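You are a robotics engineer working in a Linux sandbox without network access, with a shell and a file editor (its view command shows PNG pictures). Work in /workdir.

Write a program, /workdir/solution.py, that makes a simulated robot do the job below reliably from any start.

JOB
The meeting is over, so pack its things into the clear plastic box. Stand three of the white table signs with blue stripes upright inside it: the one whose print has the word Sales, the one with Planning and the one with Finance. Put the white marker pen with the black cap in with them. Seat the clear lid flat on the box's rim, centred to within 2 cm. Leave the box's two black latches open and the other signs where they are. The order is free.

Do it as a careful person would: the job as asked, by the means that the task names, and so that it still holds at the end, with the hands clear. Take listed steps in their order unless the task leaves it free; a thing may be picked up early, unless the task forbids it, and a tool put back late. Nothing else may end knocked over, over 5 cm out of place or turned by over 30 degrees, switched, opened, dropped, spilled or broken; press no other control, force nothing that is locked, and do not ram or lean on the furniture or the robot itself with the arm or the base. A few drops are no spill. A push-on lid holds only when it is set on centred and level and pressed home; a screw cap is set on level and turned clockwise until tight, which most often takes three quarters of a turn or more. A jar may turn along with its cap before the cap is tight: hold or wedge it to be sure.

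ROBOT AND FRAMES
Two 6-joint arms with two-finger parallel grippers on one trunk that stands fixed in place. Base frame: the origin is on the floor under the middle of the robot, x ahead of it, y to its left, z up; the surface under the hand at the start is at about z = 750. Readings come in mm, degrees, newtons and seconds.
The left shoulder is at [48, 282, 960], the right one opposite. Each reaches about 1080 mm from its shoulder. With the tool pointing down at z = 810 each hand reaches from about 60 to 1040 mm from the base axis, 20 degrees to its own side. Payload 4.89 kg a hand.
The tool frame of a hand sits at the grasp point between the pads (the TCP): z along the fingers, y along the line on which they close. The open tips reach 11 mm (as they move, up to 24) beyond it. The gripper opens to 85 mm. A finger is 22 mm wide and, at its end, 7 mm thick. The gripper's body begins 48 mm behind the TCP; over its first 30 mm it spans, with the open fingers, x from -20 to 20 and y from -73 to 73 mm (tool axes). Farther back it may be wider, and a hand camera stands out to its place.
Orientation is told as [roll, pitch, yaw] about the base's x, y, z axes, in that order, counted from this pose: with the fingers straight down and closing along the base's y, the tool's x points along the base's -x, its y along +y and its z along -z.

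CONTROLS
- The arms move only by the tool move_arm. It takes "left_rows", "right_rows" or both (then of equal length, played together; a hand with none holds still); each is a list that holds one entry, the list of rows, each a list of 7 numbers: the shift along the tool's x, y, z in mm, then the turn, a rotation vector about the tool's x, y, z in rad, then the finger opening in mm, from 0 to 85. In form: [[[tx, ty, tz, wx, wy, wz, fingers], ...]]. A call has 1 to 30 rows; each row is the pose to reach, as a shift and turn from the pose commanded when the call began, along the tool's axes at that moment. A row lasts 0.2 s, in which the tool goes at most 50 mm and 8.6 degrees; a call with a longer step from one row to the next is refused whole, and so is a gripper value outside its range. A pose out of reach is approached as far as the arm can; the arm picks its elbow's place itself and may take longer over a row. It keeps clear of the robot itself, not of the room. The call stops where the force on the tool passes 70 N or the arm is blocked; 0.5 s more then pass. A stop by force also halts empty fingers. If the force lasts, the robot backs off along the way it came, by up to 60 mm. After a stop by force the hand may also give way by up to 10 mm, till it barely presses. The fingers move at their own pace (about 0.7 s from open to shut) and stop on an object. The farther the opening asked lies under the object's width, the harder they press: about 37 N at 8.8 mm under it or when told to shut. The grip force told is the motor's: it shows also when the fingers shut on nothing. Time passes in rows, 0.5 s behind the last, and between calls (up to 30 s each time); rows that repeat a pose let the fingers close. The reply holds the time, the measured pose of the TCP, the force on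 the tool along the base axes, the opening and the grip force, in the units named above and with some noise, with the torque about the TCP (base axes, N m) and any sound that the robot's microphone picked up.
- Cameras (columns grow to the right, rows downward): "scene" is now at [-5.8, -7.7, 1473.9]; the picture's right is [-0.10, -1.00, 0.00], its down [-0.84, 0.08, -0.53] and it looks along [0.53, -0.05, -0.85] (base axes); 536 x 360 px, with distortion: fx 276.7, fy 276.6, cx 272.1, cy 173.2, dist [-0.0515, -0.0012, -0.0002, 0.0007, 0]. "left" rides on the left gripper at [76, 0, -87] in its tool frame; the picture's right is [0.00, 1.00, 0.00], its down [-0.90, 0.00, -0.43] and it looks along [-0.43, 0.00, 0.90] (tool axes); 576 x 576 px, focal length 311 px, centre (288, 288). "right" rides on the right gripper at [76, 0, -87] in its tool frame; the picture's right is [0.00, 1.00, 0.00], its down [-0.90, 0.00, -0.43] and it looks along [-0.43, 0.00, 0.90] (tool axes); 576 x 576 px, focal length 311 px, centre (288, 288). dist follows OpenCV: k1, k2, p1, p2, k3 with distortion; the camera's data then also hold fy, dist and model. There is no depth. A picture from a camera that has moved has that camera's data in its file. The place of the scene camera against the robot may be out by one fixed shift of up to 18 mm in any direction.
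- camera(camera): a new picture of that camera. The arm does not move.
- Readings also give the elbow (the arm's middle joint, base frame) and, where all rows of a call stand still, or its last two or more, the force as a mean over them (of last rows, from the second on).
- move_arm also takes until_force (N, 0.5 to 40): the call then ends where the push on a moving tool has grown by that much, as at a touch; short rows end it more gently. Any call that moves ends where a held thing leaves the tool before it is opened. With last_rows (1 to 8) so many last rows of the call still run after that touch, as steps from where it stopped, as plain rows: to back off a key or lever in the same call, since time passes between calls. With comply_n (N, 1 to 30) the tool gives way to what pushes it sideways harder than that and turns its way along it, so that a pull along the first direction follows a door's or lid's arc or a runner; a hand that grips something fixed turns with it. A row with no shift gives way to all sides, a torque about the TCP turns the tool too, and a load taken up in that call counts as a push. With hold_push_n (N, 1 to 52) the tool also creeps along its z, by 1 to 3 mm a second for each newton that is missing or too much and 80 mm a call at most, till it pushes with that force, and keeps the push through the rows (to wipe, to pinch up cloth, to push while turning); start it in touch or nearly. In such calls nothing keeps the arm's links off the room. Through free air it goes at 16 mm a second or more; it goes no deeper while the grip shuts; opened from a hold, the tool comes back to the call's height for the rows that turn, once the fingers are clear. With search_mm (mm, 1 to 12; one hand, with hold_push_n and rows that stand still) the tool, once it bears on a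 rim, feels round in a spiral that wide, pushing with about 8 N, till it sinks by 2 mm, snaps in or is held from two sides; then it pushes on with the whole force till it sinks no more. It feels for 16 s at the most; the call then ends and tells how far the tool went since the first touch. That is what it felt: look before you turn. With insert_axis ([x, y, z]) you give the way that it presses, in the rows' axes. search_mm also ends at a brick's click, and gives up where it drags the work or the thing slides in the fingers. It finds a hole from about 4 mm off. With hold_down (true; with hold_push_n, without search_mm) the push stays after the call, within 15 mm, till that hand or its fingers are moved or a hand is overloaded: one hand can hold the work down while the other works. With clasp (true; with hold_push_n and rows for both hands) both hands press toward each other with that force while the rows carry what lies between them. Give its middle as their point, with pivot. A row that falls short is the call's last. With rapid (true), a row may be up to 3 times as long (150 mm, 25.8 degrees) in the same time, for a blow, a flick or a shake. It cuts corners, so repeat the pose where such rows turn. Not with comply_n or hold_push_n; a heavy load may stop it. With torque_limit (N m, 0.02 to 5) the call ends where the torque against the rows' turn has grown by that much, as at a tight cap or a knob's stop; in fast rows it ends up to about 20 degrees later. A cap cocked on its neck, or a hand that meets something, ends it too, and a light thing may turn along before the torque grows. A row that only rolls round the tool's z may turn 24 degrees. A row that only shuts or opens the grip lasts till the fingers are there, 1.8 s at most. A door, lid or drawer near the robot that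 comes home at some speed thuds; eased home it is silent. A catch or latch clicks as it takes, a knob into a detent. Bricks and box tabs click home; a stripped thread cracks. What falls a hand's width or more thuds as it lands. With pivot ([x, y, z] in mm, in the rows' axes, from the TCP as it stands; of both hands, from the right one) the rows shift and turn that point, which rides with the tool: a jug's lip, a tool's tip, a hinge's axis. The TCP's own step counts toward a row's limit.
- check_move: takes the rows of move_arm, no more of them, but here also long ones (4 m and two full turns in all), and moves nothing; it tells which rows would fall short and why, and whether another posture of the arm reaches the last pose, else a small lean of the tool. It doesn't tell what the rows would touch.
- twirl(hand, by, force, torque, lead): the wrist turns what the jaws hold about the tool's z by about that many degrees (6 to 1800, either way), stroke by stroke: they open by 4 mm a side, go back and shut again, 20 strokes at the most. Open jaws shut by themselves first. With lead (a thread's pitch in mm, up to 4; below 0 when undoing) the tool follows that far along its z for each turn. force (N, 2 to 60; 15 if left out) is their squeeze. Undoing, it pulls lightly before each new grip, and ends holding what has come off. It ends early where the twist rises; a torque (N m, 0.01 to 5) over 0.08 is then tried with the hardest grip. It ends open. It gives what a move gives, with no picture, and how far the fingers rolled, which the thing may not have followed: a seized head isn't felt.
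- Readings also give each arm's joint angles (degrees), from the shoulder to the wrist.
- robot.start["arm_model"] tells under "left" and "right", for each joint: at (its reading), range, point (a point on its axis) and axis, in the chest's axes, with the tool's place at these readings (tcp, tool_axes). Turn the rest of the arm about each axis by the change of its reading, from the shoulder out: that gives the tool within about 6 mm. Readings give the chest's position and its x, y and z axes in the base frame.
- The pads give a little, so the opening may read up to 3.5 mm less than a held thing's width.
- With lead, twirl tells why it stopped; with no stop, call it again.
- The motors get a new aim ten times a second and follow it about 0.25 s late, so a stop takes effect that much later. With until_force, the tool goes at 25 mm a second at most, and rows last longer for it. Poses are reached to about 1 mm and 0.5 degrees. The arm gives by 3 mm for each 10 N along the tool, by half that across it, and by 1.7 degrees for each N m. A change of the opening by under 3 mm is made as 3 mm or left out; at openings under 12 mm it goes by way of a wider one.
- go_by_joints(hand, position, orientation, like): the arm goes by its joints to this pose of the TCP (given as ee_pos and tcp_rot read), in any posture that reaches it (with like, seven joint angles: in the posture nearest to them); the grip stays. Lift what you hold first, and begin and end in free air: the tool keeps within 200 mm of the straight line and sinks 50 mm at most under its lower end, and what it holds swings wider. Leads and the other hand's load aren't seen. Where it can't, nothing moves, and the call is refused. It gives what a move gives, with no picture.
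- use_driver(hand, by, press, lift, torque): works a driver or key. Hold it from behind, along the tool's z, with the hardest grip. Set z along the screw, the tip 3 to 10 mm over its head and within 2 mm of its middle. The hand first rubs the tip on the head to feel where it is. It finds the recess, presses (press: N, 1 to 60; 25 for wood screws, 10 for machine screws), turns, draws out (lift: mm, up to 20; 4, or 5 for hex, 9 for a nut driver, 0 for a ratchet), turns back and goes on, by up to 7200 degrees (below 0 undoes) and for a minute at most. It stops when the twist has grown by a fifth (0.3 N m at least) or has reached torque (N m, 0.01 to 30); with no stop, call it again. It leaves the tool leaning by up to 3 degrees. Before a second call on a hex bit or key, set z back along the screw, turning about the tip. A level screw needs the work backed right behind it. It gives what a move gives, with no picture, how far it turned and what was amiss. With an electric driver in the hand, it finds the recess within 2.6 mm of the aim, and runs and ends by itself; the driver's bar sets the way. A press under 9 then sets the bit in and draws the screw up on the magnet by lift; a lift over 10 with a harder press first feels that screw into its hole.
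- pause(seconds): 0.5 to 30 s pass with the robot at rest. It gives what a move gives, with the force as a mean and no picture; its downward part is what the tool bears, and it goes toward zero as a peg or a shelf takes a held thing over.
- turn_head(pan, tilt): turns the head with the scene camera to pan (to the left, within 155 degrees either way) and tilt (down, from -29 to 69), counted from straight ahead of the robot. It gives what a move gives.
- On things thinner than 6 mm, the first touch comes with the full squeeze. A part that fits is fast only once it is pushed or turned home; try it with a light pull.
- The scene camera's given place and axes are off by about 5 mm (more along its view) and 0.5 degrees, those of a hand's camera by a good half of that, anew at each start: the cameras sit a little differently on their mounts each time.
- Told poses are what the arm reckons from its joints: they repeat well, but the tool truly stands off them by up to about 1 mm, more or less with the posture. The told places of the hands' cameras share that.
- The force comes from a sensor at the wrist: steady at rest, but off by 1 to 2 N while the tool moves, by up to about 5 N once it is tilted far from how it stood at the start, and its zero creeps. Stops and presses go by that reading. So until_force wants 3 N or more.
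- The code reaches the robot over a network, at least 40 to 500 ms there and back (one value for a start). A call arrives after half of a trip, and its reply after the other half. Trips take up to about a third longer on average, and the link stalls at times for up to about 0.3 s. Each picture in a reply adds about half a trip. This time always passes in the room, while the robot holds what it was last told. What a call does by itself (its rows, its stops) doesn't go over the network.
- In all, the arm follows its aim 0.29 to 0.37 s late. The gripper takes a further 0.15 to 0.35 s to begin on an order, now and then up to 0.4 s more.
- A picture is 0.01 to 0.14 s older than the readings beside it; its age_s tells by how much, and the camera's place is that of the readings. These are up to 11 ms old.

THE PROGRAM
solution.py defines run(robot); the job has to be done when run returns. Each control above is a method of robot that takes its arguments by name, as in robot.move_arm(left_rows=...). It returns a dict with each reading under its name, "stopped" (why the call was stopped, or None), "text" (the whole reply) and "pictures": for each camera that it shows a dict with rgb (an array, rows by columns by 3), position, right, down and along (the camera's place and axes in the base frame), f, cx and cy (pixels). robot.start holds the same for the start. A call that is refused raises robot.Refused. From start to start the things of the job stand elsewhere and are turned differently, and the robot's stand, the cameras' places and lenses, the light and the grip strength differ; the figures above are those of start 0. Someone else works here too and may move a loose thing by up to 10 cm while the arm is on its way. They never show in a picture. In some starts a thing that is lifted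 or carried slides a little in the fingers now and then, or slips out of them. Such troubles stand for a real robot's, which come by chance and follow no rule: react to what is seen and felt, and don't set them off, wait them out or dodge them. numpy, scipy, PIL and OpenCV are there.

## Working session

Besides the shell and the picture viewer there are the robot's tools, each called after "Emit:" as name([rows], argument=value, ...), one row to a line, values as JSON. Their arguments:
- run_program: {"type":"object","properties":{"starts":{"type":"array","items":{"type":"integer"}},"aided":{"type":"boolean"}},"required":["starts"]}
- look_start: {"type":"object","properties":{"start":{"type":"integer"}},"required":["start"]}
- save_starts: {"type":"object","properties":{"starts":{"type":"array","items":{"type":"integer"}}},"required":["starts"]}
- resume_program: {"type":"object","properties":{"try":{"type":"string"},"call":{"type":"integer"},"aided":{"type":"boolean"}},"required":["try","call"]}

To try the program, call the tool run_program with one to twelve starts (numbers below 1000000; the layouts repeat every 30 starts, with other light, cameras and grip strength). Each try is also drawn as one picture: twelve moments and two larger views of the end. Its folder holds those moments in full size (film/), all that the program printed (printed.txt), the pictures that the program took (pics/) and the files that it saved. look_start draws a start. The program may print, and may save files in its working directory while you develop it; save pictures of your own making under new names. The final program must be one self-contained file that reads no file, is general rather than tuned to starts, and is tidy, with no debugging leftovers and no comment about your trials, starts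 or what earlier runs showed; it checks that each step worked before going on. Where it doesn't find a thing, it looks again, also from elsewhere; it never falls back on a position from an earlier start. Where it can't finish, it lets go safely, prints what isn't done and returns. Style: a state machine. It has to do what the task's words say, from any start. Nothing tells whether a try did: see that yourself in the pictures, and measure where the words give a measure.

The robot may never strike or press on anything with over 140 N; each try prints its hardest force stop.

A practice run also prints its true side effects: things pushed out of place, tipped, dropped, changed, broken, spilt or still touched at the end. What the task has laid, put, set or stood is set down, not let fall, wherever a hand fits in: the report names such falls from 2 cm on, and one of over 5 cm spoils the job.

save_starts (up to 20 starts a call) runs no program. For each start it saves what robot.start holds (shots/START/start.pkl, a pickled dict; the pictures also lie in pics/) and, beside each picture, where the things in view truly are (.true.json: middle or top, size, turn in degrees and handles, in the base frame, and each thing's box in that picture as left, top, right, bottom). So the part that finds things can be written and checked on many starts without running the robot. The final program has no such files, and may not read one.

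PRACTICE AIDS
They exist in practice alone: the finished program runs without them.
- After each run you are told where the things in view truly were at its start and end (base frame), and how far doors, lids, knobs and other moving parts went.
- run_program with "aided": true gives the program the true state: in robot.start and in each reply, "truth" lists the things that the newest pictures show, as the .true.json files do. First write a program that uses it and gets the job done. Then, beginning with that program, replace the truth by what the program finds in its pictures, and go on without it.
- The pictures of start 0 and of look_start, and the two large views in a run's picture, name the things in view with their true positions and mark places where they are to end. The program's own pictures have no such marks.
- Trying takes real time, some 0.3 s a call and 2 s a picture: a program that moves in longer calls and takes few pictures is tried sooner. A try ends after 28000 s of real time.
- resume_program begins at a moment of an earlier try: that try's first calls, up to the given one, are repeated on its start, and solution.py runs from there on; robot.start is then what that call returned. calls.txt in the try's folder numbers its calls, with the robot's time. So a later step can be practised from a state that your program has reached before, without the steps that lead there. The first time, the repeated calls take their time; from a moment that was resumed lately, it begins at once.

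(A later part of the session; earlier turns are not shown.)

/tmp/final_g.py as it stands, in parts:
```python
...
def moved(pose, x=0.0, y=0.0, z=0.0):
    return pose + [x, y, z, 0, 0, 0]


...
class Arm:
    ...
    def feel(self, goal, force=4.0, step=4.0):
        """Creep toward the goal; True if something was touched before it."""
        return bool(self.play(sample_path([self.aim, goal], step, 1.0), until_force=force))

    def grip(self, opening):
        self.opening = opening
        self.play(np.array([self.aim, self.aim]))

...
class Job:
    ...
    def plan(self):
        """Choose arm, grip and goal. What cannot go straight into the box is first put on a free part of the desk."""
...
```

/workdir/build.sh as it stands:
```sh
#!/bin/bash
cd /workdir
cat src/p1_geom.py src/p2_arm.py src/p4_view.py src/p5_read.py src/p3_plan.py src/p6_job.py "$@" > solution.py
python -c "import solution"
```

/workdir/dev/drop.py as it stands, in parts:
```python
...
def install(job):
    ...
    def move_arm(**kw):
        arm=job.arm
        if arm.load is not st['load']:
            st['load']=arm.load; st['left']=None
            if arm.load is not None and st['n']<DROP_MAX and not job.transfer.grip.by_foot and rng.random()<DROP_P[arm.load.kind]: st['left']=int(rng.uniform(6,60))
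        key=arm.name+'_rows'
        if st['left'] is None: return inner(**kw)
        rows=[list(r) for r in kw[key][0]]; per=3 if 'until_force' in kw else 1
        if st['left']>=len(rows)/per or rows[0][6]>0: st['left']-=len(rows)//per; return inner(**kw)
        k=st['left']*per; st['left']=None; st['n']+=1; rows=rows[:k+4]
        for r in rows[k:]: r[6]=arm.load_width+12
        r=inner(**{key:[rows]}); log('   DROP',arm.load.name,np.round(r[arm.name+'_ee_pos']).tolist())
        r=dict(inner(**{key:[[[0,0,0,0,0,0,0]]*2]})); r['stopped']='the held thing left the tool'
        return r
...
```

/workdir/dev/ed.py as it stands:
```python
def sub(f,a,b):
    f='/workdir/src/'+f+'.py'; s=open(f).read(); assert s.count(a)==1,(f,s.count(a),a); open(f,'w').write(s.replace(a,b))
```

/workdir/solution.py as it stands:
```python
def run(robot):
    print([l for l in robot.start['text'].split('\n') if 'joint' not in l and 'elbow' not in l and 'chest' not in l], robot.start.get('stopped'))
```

Emit:
resume_program(try="084_start213", call=345)

```text
start 213: the program ran to its end; ended at 739 s after 0 calls; force stops 0; side effects: sign tipped; sign tipped; sign was dropped, not set down; sign was dropped, not set down; table sign was let fall 25 cm into its place; table sign was let fall 32 cm into its place; picture: runs/088_start213/film.png
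truly, at the start (base frame, mm): table sign middle [734.0, -251.0, 804.0], turned -78.0 degrees; storage box top [594.0, 249.0, 754.0], turned -87.0 degrees; table sign middle [441.0, -571.0, 804.0], turned -26.0 degrees; table sign middle [307.0, 420.0, 804.0], turned -94.0 degrees; marker pen middle [458.0, 530.0, 759.0], turned -90.0 degrees; clear box lid middle [413.0, -182.0, 758.0], turned 8.0 degrees; rim of the clear storage box top [594.0, 249.0, 881.0], turned -87.0 degrees; clear storage box middle [594.0, 249.0, 822.0], turned -87.0 degrees; right latch of the clear box middle [605.0, 41.0, 860.0], turned to 158.0 degrees (shut 0.0, open 158.0); left latch of the clear box middle [583.0, 457.0, 860.0], turned to 158.0 degrees (shut 0.0, open 158.0)
truly, at the end (base frame, mm): table sign middle [601.0, 284.0, 808.0], turned 92.0 degrees; storage box top [607.0, 247.0, 754.0], turned -90.0 degrees; table sign middle [500.0, -334.0, 772.0], turned -23.0 degrees; table sign middle [392.0, 511.0, 764.0], turned -122.0 degrees; marker pen middle [595.0, 140.0, 764.0], turned -90.0 degrees; clear box lid middle [413.0, -182.0, 758.0], turned 8.0 degrees; rim of the clear storage box top [607.0, 247.0, 881.0], turned -90.0 degrees; right pedestal top drawer middle [383.0, -538.0, 527.0], slid to 0.0 (shut 0.0, open 360.0); earbud case middle [745.0, -462.0, 916.0], turned -70.0 degrees; earbud case lid middle [745.0, -462.0, 937.0], turned to -0.0 degrees (shut 0.0, open 100.0); power bank middle [796.0, -391.0, 917.0], turned -133.0 degrees
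truly, parts that move: right latch of the clear box turns from 0 (shut) to 158 (open) degrees: 158 at the start, 158 to 158 on the way, 158 at the end; left latch of the clear box turns from 0 (shut) to 158 (open) degrees: 158 at the start, 158 to 158 on the way, 158 at the end; earbud case lid turns from 0 (shut) to 100 (open) degrees: -0 at the start, -0 to -0 on the way, -0 at the end; right pedestal top drawer slides from 0 (shut) to 360 (open) mm: 0 at the start, 0 to 0 on the way, 0 at the end; canister flap turns from 0 (shut) to 130 (open) degrees: -0 at the start, -0 to -0 on the way, -0 at the end
['time_s: 738.7', 'left_ee_pos: [401.4, 559.0, 1271.8]', 'left_tcp_rot: [0.2, 0.0, 0.1]', 'left_ft_force: [-0.6, 0.4, 1.9]', 'left_torque: [-0.06, -0.09, 0.02]', 'left_gripper_width: 85.3', 'left_gripper_force: 0.0', 'right_ee_pos: [404.2, -505.3, 824.0]', 'right_tcp_rot: [-64.2, -0.1, -29.7]', 'right_ft_force: [-0.9, 0.7, 0.9]', 'right_torque: [0.03, -0.14, 0.15]', 'right_gripper_width: 0.0', 'right_gripper_force: 33.2', 'head pan, tilt: [-5.4, 59.3]'] None
```

```bash
cd /workdir && for b in $(ls runs | cut -c1-3 | sort -u | awk '$1>=50'); do n=$(ls -d runs/${b}_* | wc -l); if [ $n -ge 6 ]; then echo -n "$b ($n): "; for d in runs/${b}_*; do echo -n "$(grep -c 'TAKE.*slipped' $d/printed.txt)/$(grep -c 'CARRY.*slipped' $d/printed.txt) "; done; echo; fi; done; for r in 213 216 210; do echo $r; awk '{t[NR]=$2; c[NR]=$4} END{for(i=2;i<=NR;i++) if(c[i]=="pause") printf "call %d: last move %.1f s | ", i-1, t[i-1]-t[i-2]; print ""}' runs/084_start$r/calls.txt; done
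```

```text
050 (12): 0/0 0/0 2/0 0/0 0/0 0/0 0/0 0/0 0/1 0/0 0/1 0/0 
057 (12): 0/0 0/0 0/0 0/0 0/2 0/0 0/0 0/0 0/0 0/0 0/0 0/1 
058 (12): 2/1 0/0 0/0 0/1 0/1 2/0 0/0 1/1 2/1 3/1 0/0 1/0 
066 (12): 0/0 0/0 0/0 0/0 0/0 0/0 0/0 1/1 0/0 0/0 0/0 0/0 
071 (12): 1/1 3/0 0/0 0/1 0/0 1/0 0/0 0/1 1/1 1/0 2/1 0/0 
074 (12): 4/0 0/0 0/1 0/1 0/0 0/0 0/0 0/0 0/0 0/0 0/0 0/0 
076 (12): 0/0 0/1 2/1 0/0 1/0 0/0 0/0 0/1 0/0 1/0 0/0 1/0 
084 (12): 2/0 1/0 5/0 0/0 0/1 7/0 0/0 0/0 0/0 0/0 0/0 0/0 
213
call 126: last move 3.7 s | call 164: last move 3.9 s | call 199: last move 2.7 s | call 271: last move 2.1 s | call 309: last move 2.5 s | 
216
call 68: last move 3.0 s | call 135: last move 2.7 s | call 170: last move 3.3 s | call 205: last move 2.9 s | call 299: last move 3.6 s | call 329: last move 2.3 s | call 359: last move 2.0 s | 
210
call 68: last move 2.8 s | call 100: last move 2.7 s | 
```

View /workdir/runs/084_start216/film.png

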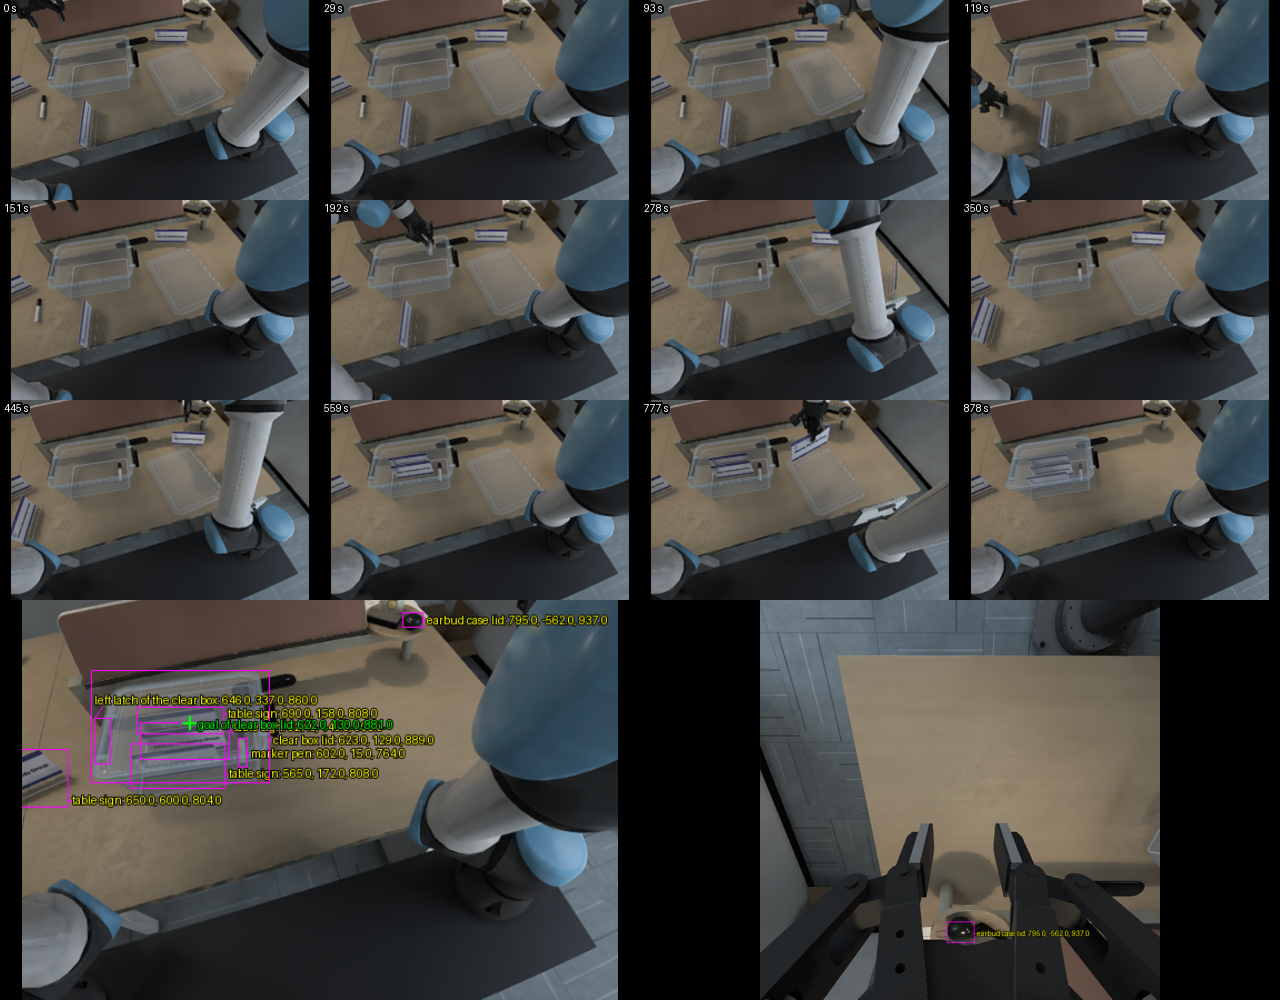

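```bash
cd /workdir && cat > /tmp/edit_h.py <<'EOF'
from ed import sub
sub('p6_job', '''            arm.feel(moved(plan.setting, z=9), 4 if thing is self.lid or plan.grip.by_foot else 10)
''', '''            gap, force = (24, 4) if thing is self.lid or plan.grip.by_foot else (9, 10)
            arm.feel(moved(plan.setting, z=gap), force)
''')
EOF
./py /tmp/edit_h.py && sed "s/^DROP_P=.*/DROP_P={'sign':0.95,'pen':0.0,'lid':0.0}; DROP_MAX=3/; s/rng.uniform(6,60)/rng.uniform(10,30)/" dev/drop.py > dev/signdrop.py && ./build.sh dev/trace.py dev/signdrop.py && grep -n "gap, force" -A3 solution.py
```

```text
1902:            gap, force = (24, 4) if thing is self.lid or plan.grip.by_foot else (9, 10)
1903-            arm.feel(moved(plan.setting, z=gap), force)
1904-            arm.feel(moved(plan.setting, z=-12), step=1.5)
1905-        if arm.aim[2] - plan.setting[2] > EARLY_REST[thing.kind]:
```

Emit:
run_program(starts=[3,14,21,26], aided=true)

```text
start 3: the program ran to its end; ended at 1055 s after 433 calls; force stops 0; side effects: none; picture: runs/089_start3/film.png
truly, at the start (base frame, mm): table sign middle [734.0, -251.0, 804.0], turned -78.0 degrees; storage box top [594.0, 249.0, 754.0], turned -87.0 degrees; table sign middle [441.0, -571.0, 804.0], turned -26.0 degrees; table sign middle [307.0, 420.0, 804.0], turned -94.0 degrees; marker pen middle [458.0, 530.0, 759.0], turned -90.0 degrees; clear box lid middle [413.0, -182.0, 758.0], turned 8.0 degrees; rim of the clear storage box top [594.0, 249.0, 881.0], turned -87.0 degrees; clear storage box middle [594.0, 249.0, 822.0], turned -87.0 degrees; left latch of the clear box middle [583.0, 457.0, 860.0], turned to 158.0 degrees (shut 0.0, open 158.0); right latch of the clear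 box middle [605.0, 41.0, 860.0], turned to 158.0 degrees (shut 0.0, open 158.0); black marker pen cap middle [511.0, 530.0, 760.0], turned -90.0 degrees
truly, at the end (base frame, mm): table sign middle [657.0, 212.0, 808.0], turned -87.0 degrees; storage box top [589.0, 248.0, 754.0], turned -87.0 degrees; table sign middle [528.0, 211.0, 808.0], turned -87.0 degrees; table sign middle [591.0, 215.0, 808.0], turned -87.0 degrees; marker pen middle [573.0, 358.0, 764.0], turned 93.0 degrees; clear box lid middle [590.0, 249.0, 889.0], turned 93.0 degrees; rim of the clear storage box top [589.0, 248.0, 881.0], turned -87.0 degrees; left latch of the clear box middle [578.0, 456.0, 860.0], turned to 158.0 degrees (shut 0.0, open 158.0); earbud case lid middle [745.0, -462.0, 937.0], turned to -0.0 degrees (shut 0.0, open 100.0); earbud case middle [745.0, -462.0, 916.0], turned -70.0 degrees; table sign middle [600.0, 700.0, 804.0], turned -76.0 degrees
truly, parts that move: left latch of the clear box turns from 0 (shut) to 158 (open) degrees: 158 at the start, 158 to 158 on the way, 158 at the end; right latch of the clear box turns from 0 (shut) to 158 (open) degrees: 158 at the start, 158 to 158 on the way, 158 at the end; earbud case lid turns from 0 (shut) to 100 (open) degrees: -0 at the start, -0 to -0 on the way, -0 at the end; canister flap turns from 0 (shut) to 130 (open) degrees: -0 at the start, -0 to -0 on the way, -0 at the end; right cable flap turns from 0 (shut) to 100 (open) degrees: -0 at the start, -0 to -0 on the way, -0 at the end; right pedestal top drawer slides from 0 (shut) to 360 (open) mm: 0 at the start, 0 to 0 on the way, 0 at the end
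Setback in TAKE: the Sales slipped out of the fingers
Setback in TAKE: the Sales slipped out of the fingers
Setback in TAKE: the Finance slipped out of the fingers
Setback in CARRY: the Planning slipped out of the fingers
All is packed and the lid is seated.

start 14: the program ran to its end; ended at 710 s after 359 calls; force stops 0; side effects: none; picture: runs/089_start14/film.png
truly, at the start (base frame, mm): table sign middle [752.0, -350.0, 804.0], turned 99.0 degrees; storage box top [569.0, 121.0, 754.0], turned -89.0 degrees; table sign middle [441.0, -711.0, 804.0], turned 27.0 degrees; table sign middle [309.0, 146.0, 804.0], turned 62.0 degrees; marker pen middle [508.0, 430.0, 759.0], turned -90.0 degrees; clear box lid middle [410.0, -387.0, 758.0], turned 8.0 degrees; rim of the clear storage box top [569.0, 121.0, 881.0], turned -89.0 degrees; clear storage box middle [569.0, 121.0, 822.0], turned -89.0 degrees; left latch of the clear box middle [567.0, 329.0, 860.0], turned to 158.0 degrees (shut 0.0, open 158.0); right latch of the clear box middle [571.0, -87.0, 860.0], turned to 158.0 degrees (shut 0.0, open 158.0); earbud case lid middle [795.0, -562.0, 937.0], turned to -0.0 degrees (shut 0.0, open 100.0); power bank middle [846.0, -491.0, 917.0], turned -133.0 degrees; earbud case middle [795.0, -562.0, 916.0], turned -70.0 degrees; canister flap middle [906.0, -541.0, 1032.0], turned to -0.0 degrees (shut 0.0, open 130.0); yellow canister lid middle [905.0, -542.0, 1020.0], turned -123.0 degrees; wipes canister middle [905.0, -542.0, 963.0], turned -123.0 degrees
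truly, at the end (base frame, mm): table sign middle [499.0, 157.0, 808.0], turned 90.0 degrees; storage box top [562.0, 123.0, 754.0], turned -90.0 degrees; table sign middle [563.0, 157.0, 808.0], turned 90.0 degrees; table sign middle [627.0, 159.0, 808.0], turned 90.0 degrees; marker pen middle [552.0, 13.0, 764.0], turned -90.0 degrees; clear box lid middle [563.0, 125.0, 889.0], turned 90.0 degrees; rim of the clear storage box top [562.0, 123.0, 881.0], turned -90.0 degrees; left latch of the clear box middle [562.0, 331.0, 860.0], turned to 158.0 degrees (shut 0.0, open 158.0); table sign middle [650.0, 600.0, 804.0], turned -76.0 degrees; earbud case lid middle [795.0, -562.0, 937.0], turned to -0.0 degrees (shut 0.0, open 100.0)
truly, parts that move: left latch of the clear box turns from 0 (shut) to 158 (open) degrees: 158 at the start, 157.9 to 158 on the way, 158 at the end; right latch of the clear box turns from 0 (shut) to 158 (open) degrees: 158 at the start, 157.9 to 158 on the way, 158 at the end; earbud case lid turns from 0 (shut) to 100 (open) degrees: -0 at the start, -0 to -0 on the way, -0 at the end; canister flap turns from 0 (shut) to 130 (open) degrees: -0 at the start, -0 to -0 on the way, -0 at the end; right cable flap turns from 0 (shut) to 100 (open) degrees: -0 at the start, -0 to -0 on the way, -0 at the end; right pedestal top drawer slides from 0 (shut) to 360 (open) mm: 0 at the start, 0 to 0 on the way, 0 at the end
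Setback in CARRY: the Sales slipped out of the fingers
Setback in TAKE: the Planning slipped out of the fingers
Setback in TAKE: the left arm stopped on its way: the held thing left the tool
All is packed and the lid is seated.

start 21: the program ran to its end; ended at 793 s after 404 calls; force stops 0; side effects: none; picture: runs/089_start21/film.png
truly, at the start (base frame, mm): table sign middle [806.0, -266.0, 804.0], turned 89.0 degrees; storage box top [549.0, 214.0, 754.0], turned -91.0 degrees; table sign middle [581.0, -584.0, 804.0], turned -124.0 degrees; table sign middle [334.0, 64.0, 804.0], turned 77.0 degrees; marker pen middle [508.0, 480.0, 759.0], turned -90.0 degrees; clear box lid middle [453.0, -279.0, 758.0], turned 8.0 degrees; rim of the clear storage box top [549.0, 214.0, 881.0], turned -91.0 degrees; clear storage box middle [549.0, 214.0, 822.0], turned -91.0 degrees; right latch of the clear box middle [545.0, 6.0, 860.0], turned to 158.0 degrees (shut 0.0, open 158.0); left latch of the clear box middle [553.0, 422.0, 860.0], turned to 158.0 degrees (shut 0.0, open 158.0)
truly, at the end (base frame, mm): table sign middle [480.0, 252.0, 808.0], turned 89.0 degrees; storage box top [542.0, 214.0, 754.0], turned -91.0 degrees; table sign middle [607.0, 248.0, 808.0], turned -91.0 degrees; table sign middle [544.0, 249.0, 808.0], turned 89.0 degrees; marker pen middle [533.0, 124.0, 764.0], turned -91.0 degrees; clear box lid middle [544.0, 215.0, 889.0], turned 89.0 degrees; rim of the clear storage box top [542.0, 214.0, 881.0], turned -91.0 degrees; left latch of the clear box middle [546.0, 422.0, 860.0], turned to 158.0 degrees (shut 0.0, open 158.0); table sign middle [650.0, 650.0, 804.0], turned -76.0 degrees
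truly, parts that move: right latch of the clear box turns from 0 (shut) to 158 (open) degrees: 158 at the start, 158 to 158 on the way, 158 at the end; left latch of the clear box turns from 0 (shut) to 158 (open) degrees: 158 at the start, 158 to 158 on the way, 158 at the end; earbud case lid turns from 0 (shut) to 100 (open) degrees: -0 at the start, -0 to -0 on the way, -0 at the end; canister flap turns from 0 (shut) to 130 (open) degrees: -0 at the start, -0 to -0 on the way, -0 at the end; right cable flap turns from 0 (shut) to 100 (open) degrees: -0 at the start, -0 to -0 on the way, -0 at the end; drawer key turns from 0 (shut) to 90 (open) degrees: 90 at the start, 90 to 90 on the way, 90 at the end; right pedestal top drawer slides from 0 (shut) to 360 (open) mm: 0 at the start, 0 to 0 on the way, 0 at the end; right pedestal middle drawer slides from 0 (shut) to 360 (open) mm: 0 at the start, 0 to 0 on the way, 0 at the end
Setback in TAKE: the Sales slipped out of the fingers
Setback in TAKE: the Planning slipped out of the fingers
Setback in TAKE: the Finance slipped out of the fingers
All is packed and the lid is seated.

start 26: the program ran to its end; ended at 879 s after 462 calls; force stops 0; side effects: none; picture: runs/089_start26/film.png
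truly, at the start (base frame, mm): table sign middle [717.0, -138.0, 804.0], turned 99.0 degrees; storage box top [533.0, 225.0, 754.0], turned -102.0 degrees; table sign middle [427.0, -573.0, 804.0], turned 157.0 degrees; table sign middle [262.0, 272.0, 804.0], turned -115.0 degrees; marker pen middle [458.0, 530.0, 759.0], turned -90.0 degrees; clear box lid middle [436.0, -294.0, 758.0], turned 8.0 degrees; rim of the clear storage box top [533.0, 225.0, 881.0], turned -102.0 degrees; clear storage box middle [533.0, 225.0, 822.0], turned -102.0 degrees; left latch of the clear box middle [576.0, 429.0, 860.0], turned to 158.0 degrees (shut 0.0, open 158.0); right latch of the clear box middle [490.0, 21.0, 860.0], turned to 158.0 degrees (shut 0.0, open 158.0); power bank middle [796.0, -391.0, 917.0], turned -133.0 degrees; earbud case lid middle [746.0, -461.0, 937.0], turned to -0.0 degrees (shut 0.0, open 100.0); earbud case middle [746.0, -461.0, 916.0], turned -70.0 degrees; canister flap middle [856.0, -441.0, 1032.0], turned to -0.0 degrees (shut 0.0, open 130.0); yellow canister lid middle [855.0, -442.0, 1020.0], turned -123.0 degrees; bead charm middle [793.0, -459.0, 913.0], turned -98.0 degrees
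truly, at the end (base frame, mm): table sign middle [460.0, 207.0, 808.0], turned -103.0 degrees; storage box top [527.0, 226.0, 754.0], turned -102.0 degrees; table sign middle [584.0, 177.0, 808.0], turned -102.0 degrees; table sign middle [522.0, 192.0, 808.0], turned -102.0 degrees; marker pen middle [544.0, 340.0, 764.0], turned 77.0 degrees; clear box lid middle [529.0, 226.0, 889.0], turned 78.0 degrees; rim of the clear storage box top [527.0, 226.0, 881.0], turned -102.0 degrees; left latch of the clear box middle [572.0, 429.0, 860.0], turned to 158.0 degrees (shut 0.0, open 158.0); earbud case lid middle [746.0, -461.0, 937.0], turned to -0.0 degrees (shut 0.0, open 100.0); earbud case middle [746.0, -461.0, 916.0], turned -70.0 degrees; table sign middle [600.0, 700.0, 804.0], turned -76.0 degrees
truly, parts that move: left latch of the clear box turns from 0 (shut) to 158 (open) degrees: 158 at the start, 158 to 158 on the way, 158 at the end; right latch of the clear box turns from 0 (shut) to 158 (open) degrees: 158 at the start, 158 to 158 on the way, 158 at the end; earbud case lid turns from 0 (shut) to 100 (open) degrees: -0 at the start, -0 to -0 on the way, -0 at the end; canister flap turns from 0 (shut) to 130 (open) degrees: -0 at the start, -0 to -0 on the way, -0 at the end; right cable flap turns from 0 (shut) to 100 (open) degrees: -0 at the start, -0 to -0 on the way, -0 at the end; right pedestal top drawer slides from 0 (shut) to 360 (open) mm: 0 at the start, 0 to 0 on the way, 0 at the end
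Setback in TAKE: the pen slipped out of the fingers
Setback in TAKE: the pen slipped out of the fingers
Setback in CARRY: the Sales slipped out of the fingers
Setback in CARRY: the Planning slipped out of the fingers
Setback in TAKE: the Finance slipped out of the fingers
All is packed and the lid is seated.
```

```bash
cd /workdir && for f in runs/089_*/log.txt; do awk -v f=$f '/PLAN.*foot/{p=1; next} p&&/CARRY/{c=1;next} c&&/move_arm.*stopped/{print f, substr($0,7,130)} c&&/SET_DOWN|setback/{p=0;c=0}' $f; done; grep -B6 -A8 "stopped on its way" runs/089_start14/log.txt | cut -c1-190; ./build.sh && cp solution.py /tmp/final_h.py && rm -rf /tmp/src_final_h && cp -r src /tmp/src_final_h; md5sum solution.py; awk 'length>120' solution.py; grep -nE "open\(|pickle|truth|trace|import os" solution.py; python -m pyflakes solution.py 2>/dev/null
```

```text
runs/089_start14/log.txt #138 move_arm [652.5, -592.1, 778.4] w 4.4 F [4.3, 1.0, -3.6] stopped in row 19 (right hand): the force on the tool changed by as 
runs/089_start21/log.txt #146 move_arm [365.4, -593.0, 777.8] w 4.3 F [2.9, 0.5, 7.5] stopped in row 18 (right hand): the force on the tool changed by as m
runs/089_start21/log.txt #204 move_arm [604.6, -553.2, 778.2] w 4.3 F [1.9, 0.2, 1.6] stopped in row 18 (right hand): the force on the tool changed by as m
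runs/089_start26/log.txt #214 move_arm [629.8, -616.3, 779.2] w 4.3 F [2.8, -0.3, 1.9] stopped in row 18 (right hand): the force on the tool changed by as 
runs/089_start26/log.txt #274 move_arm [394.1, -620.9, 780.2] w 4.3 F [3.1, 0.3, 0.1] stopped in row 17 (right hand): the force on the tool changed by as m
runs/089_start3/log.txt #177 move_arm [554.6, -444.0, 778.3] w 4.5 F [3.7, -0.5, -0.4] stopped in row 19 (right hand): the force on the tool changed by as
runs/089_start3/log.txt #274 move_arm [376.2, -552.6, 778.6] w 4.5 F [-1.0, 2.7, -1.8] stopped in row 19 (right hand): the force on the tool changed by as
#181-186 t365 cpu1.0 INSPECT Finance (309 147 750 h62 l0.0) doubt=0 lost=0 done=0 err [-0.0, 0.7, -0.5] yaw+0.1 truetilt 0 
#186-186 t365 cpu0.9 PLAN Finance ('left', [309.0, 147.0, 842.0, 0.0, -0.0, 62.0], '', 'box', '(568 158 754 h91 l0.0)', 4) ->APPROACH
    sight #189 Finance ok str 0.44 share 0.87 moved 0.4 leg 0.34 [0.7  0.66 0.83] 
#186-192 t381 cpu0.5 APPROACH  ->TAKE
   DROP Finance [389.0, 362.0, 872.0]
#192-195 t388 TAKE Finance -> setback
PRINT Setback in TAKE: the left arm stopped on its way: the held thing left the tool
#195-197 t392 cpu0.0 RECOVER  ->CARRY
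#197-200 t397 cpu0.3 CARRY  ->SET_DOWN
      #202 move_arm [339.4, 92.8, 871.5] w 4.0 F [-0.3, -1.1, 0.4] stopped in row 17 (left hand): the force on the tool changed by as muc 
      #203 move_arm [339.3, 92.9, 871.5] w 4.0 F [0.1, -0.7, -0.8] stopped in row 3 (left hand): the force on the tool changed by as much 
#200-205 t413 cpu0.0 SET_DOWN  
    sight #208 box ok str 0.89 share 0.93 moved 0.9  
#205-208 t416 cpu0.8 INSPECT box (569 123 750 h91 l0.0) doubt=0 lost=0 done=0 err [-0.4, 1.3, -2.0] yaw-0.5 truetilt 0 
    sight #211 Finance ok str 0.74 share 1.00 moved 20.8 leg 0.68 [0.66 0.6  0.96] (340 73 750 h89 l0.0)
9ac885ce7cfde53404ad1c81db58b371  solution.py
```

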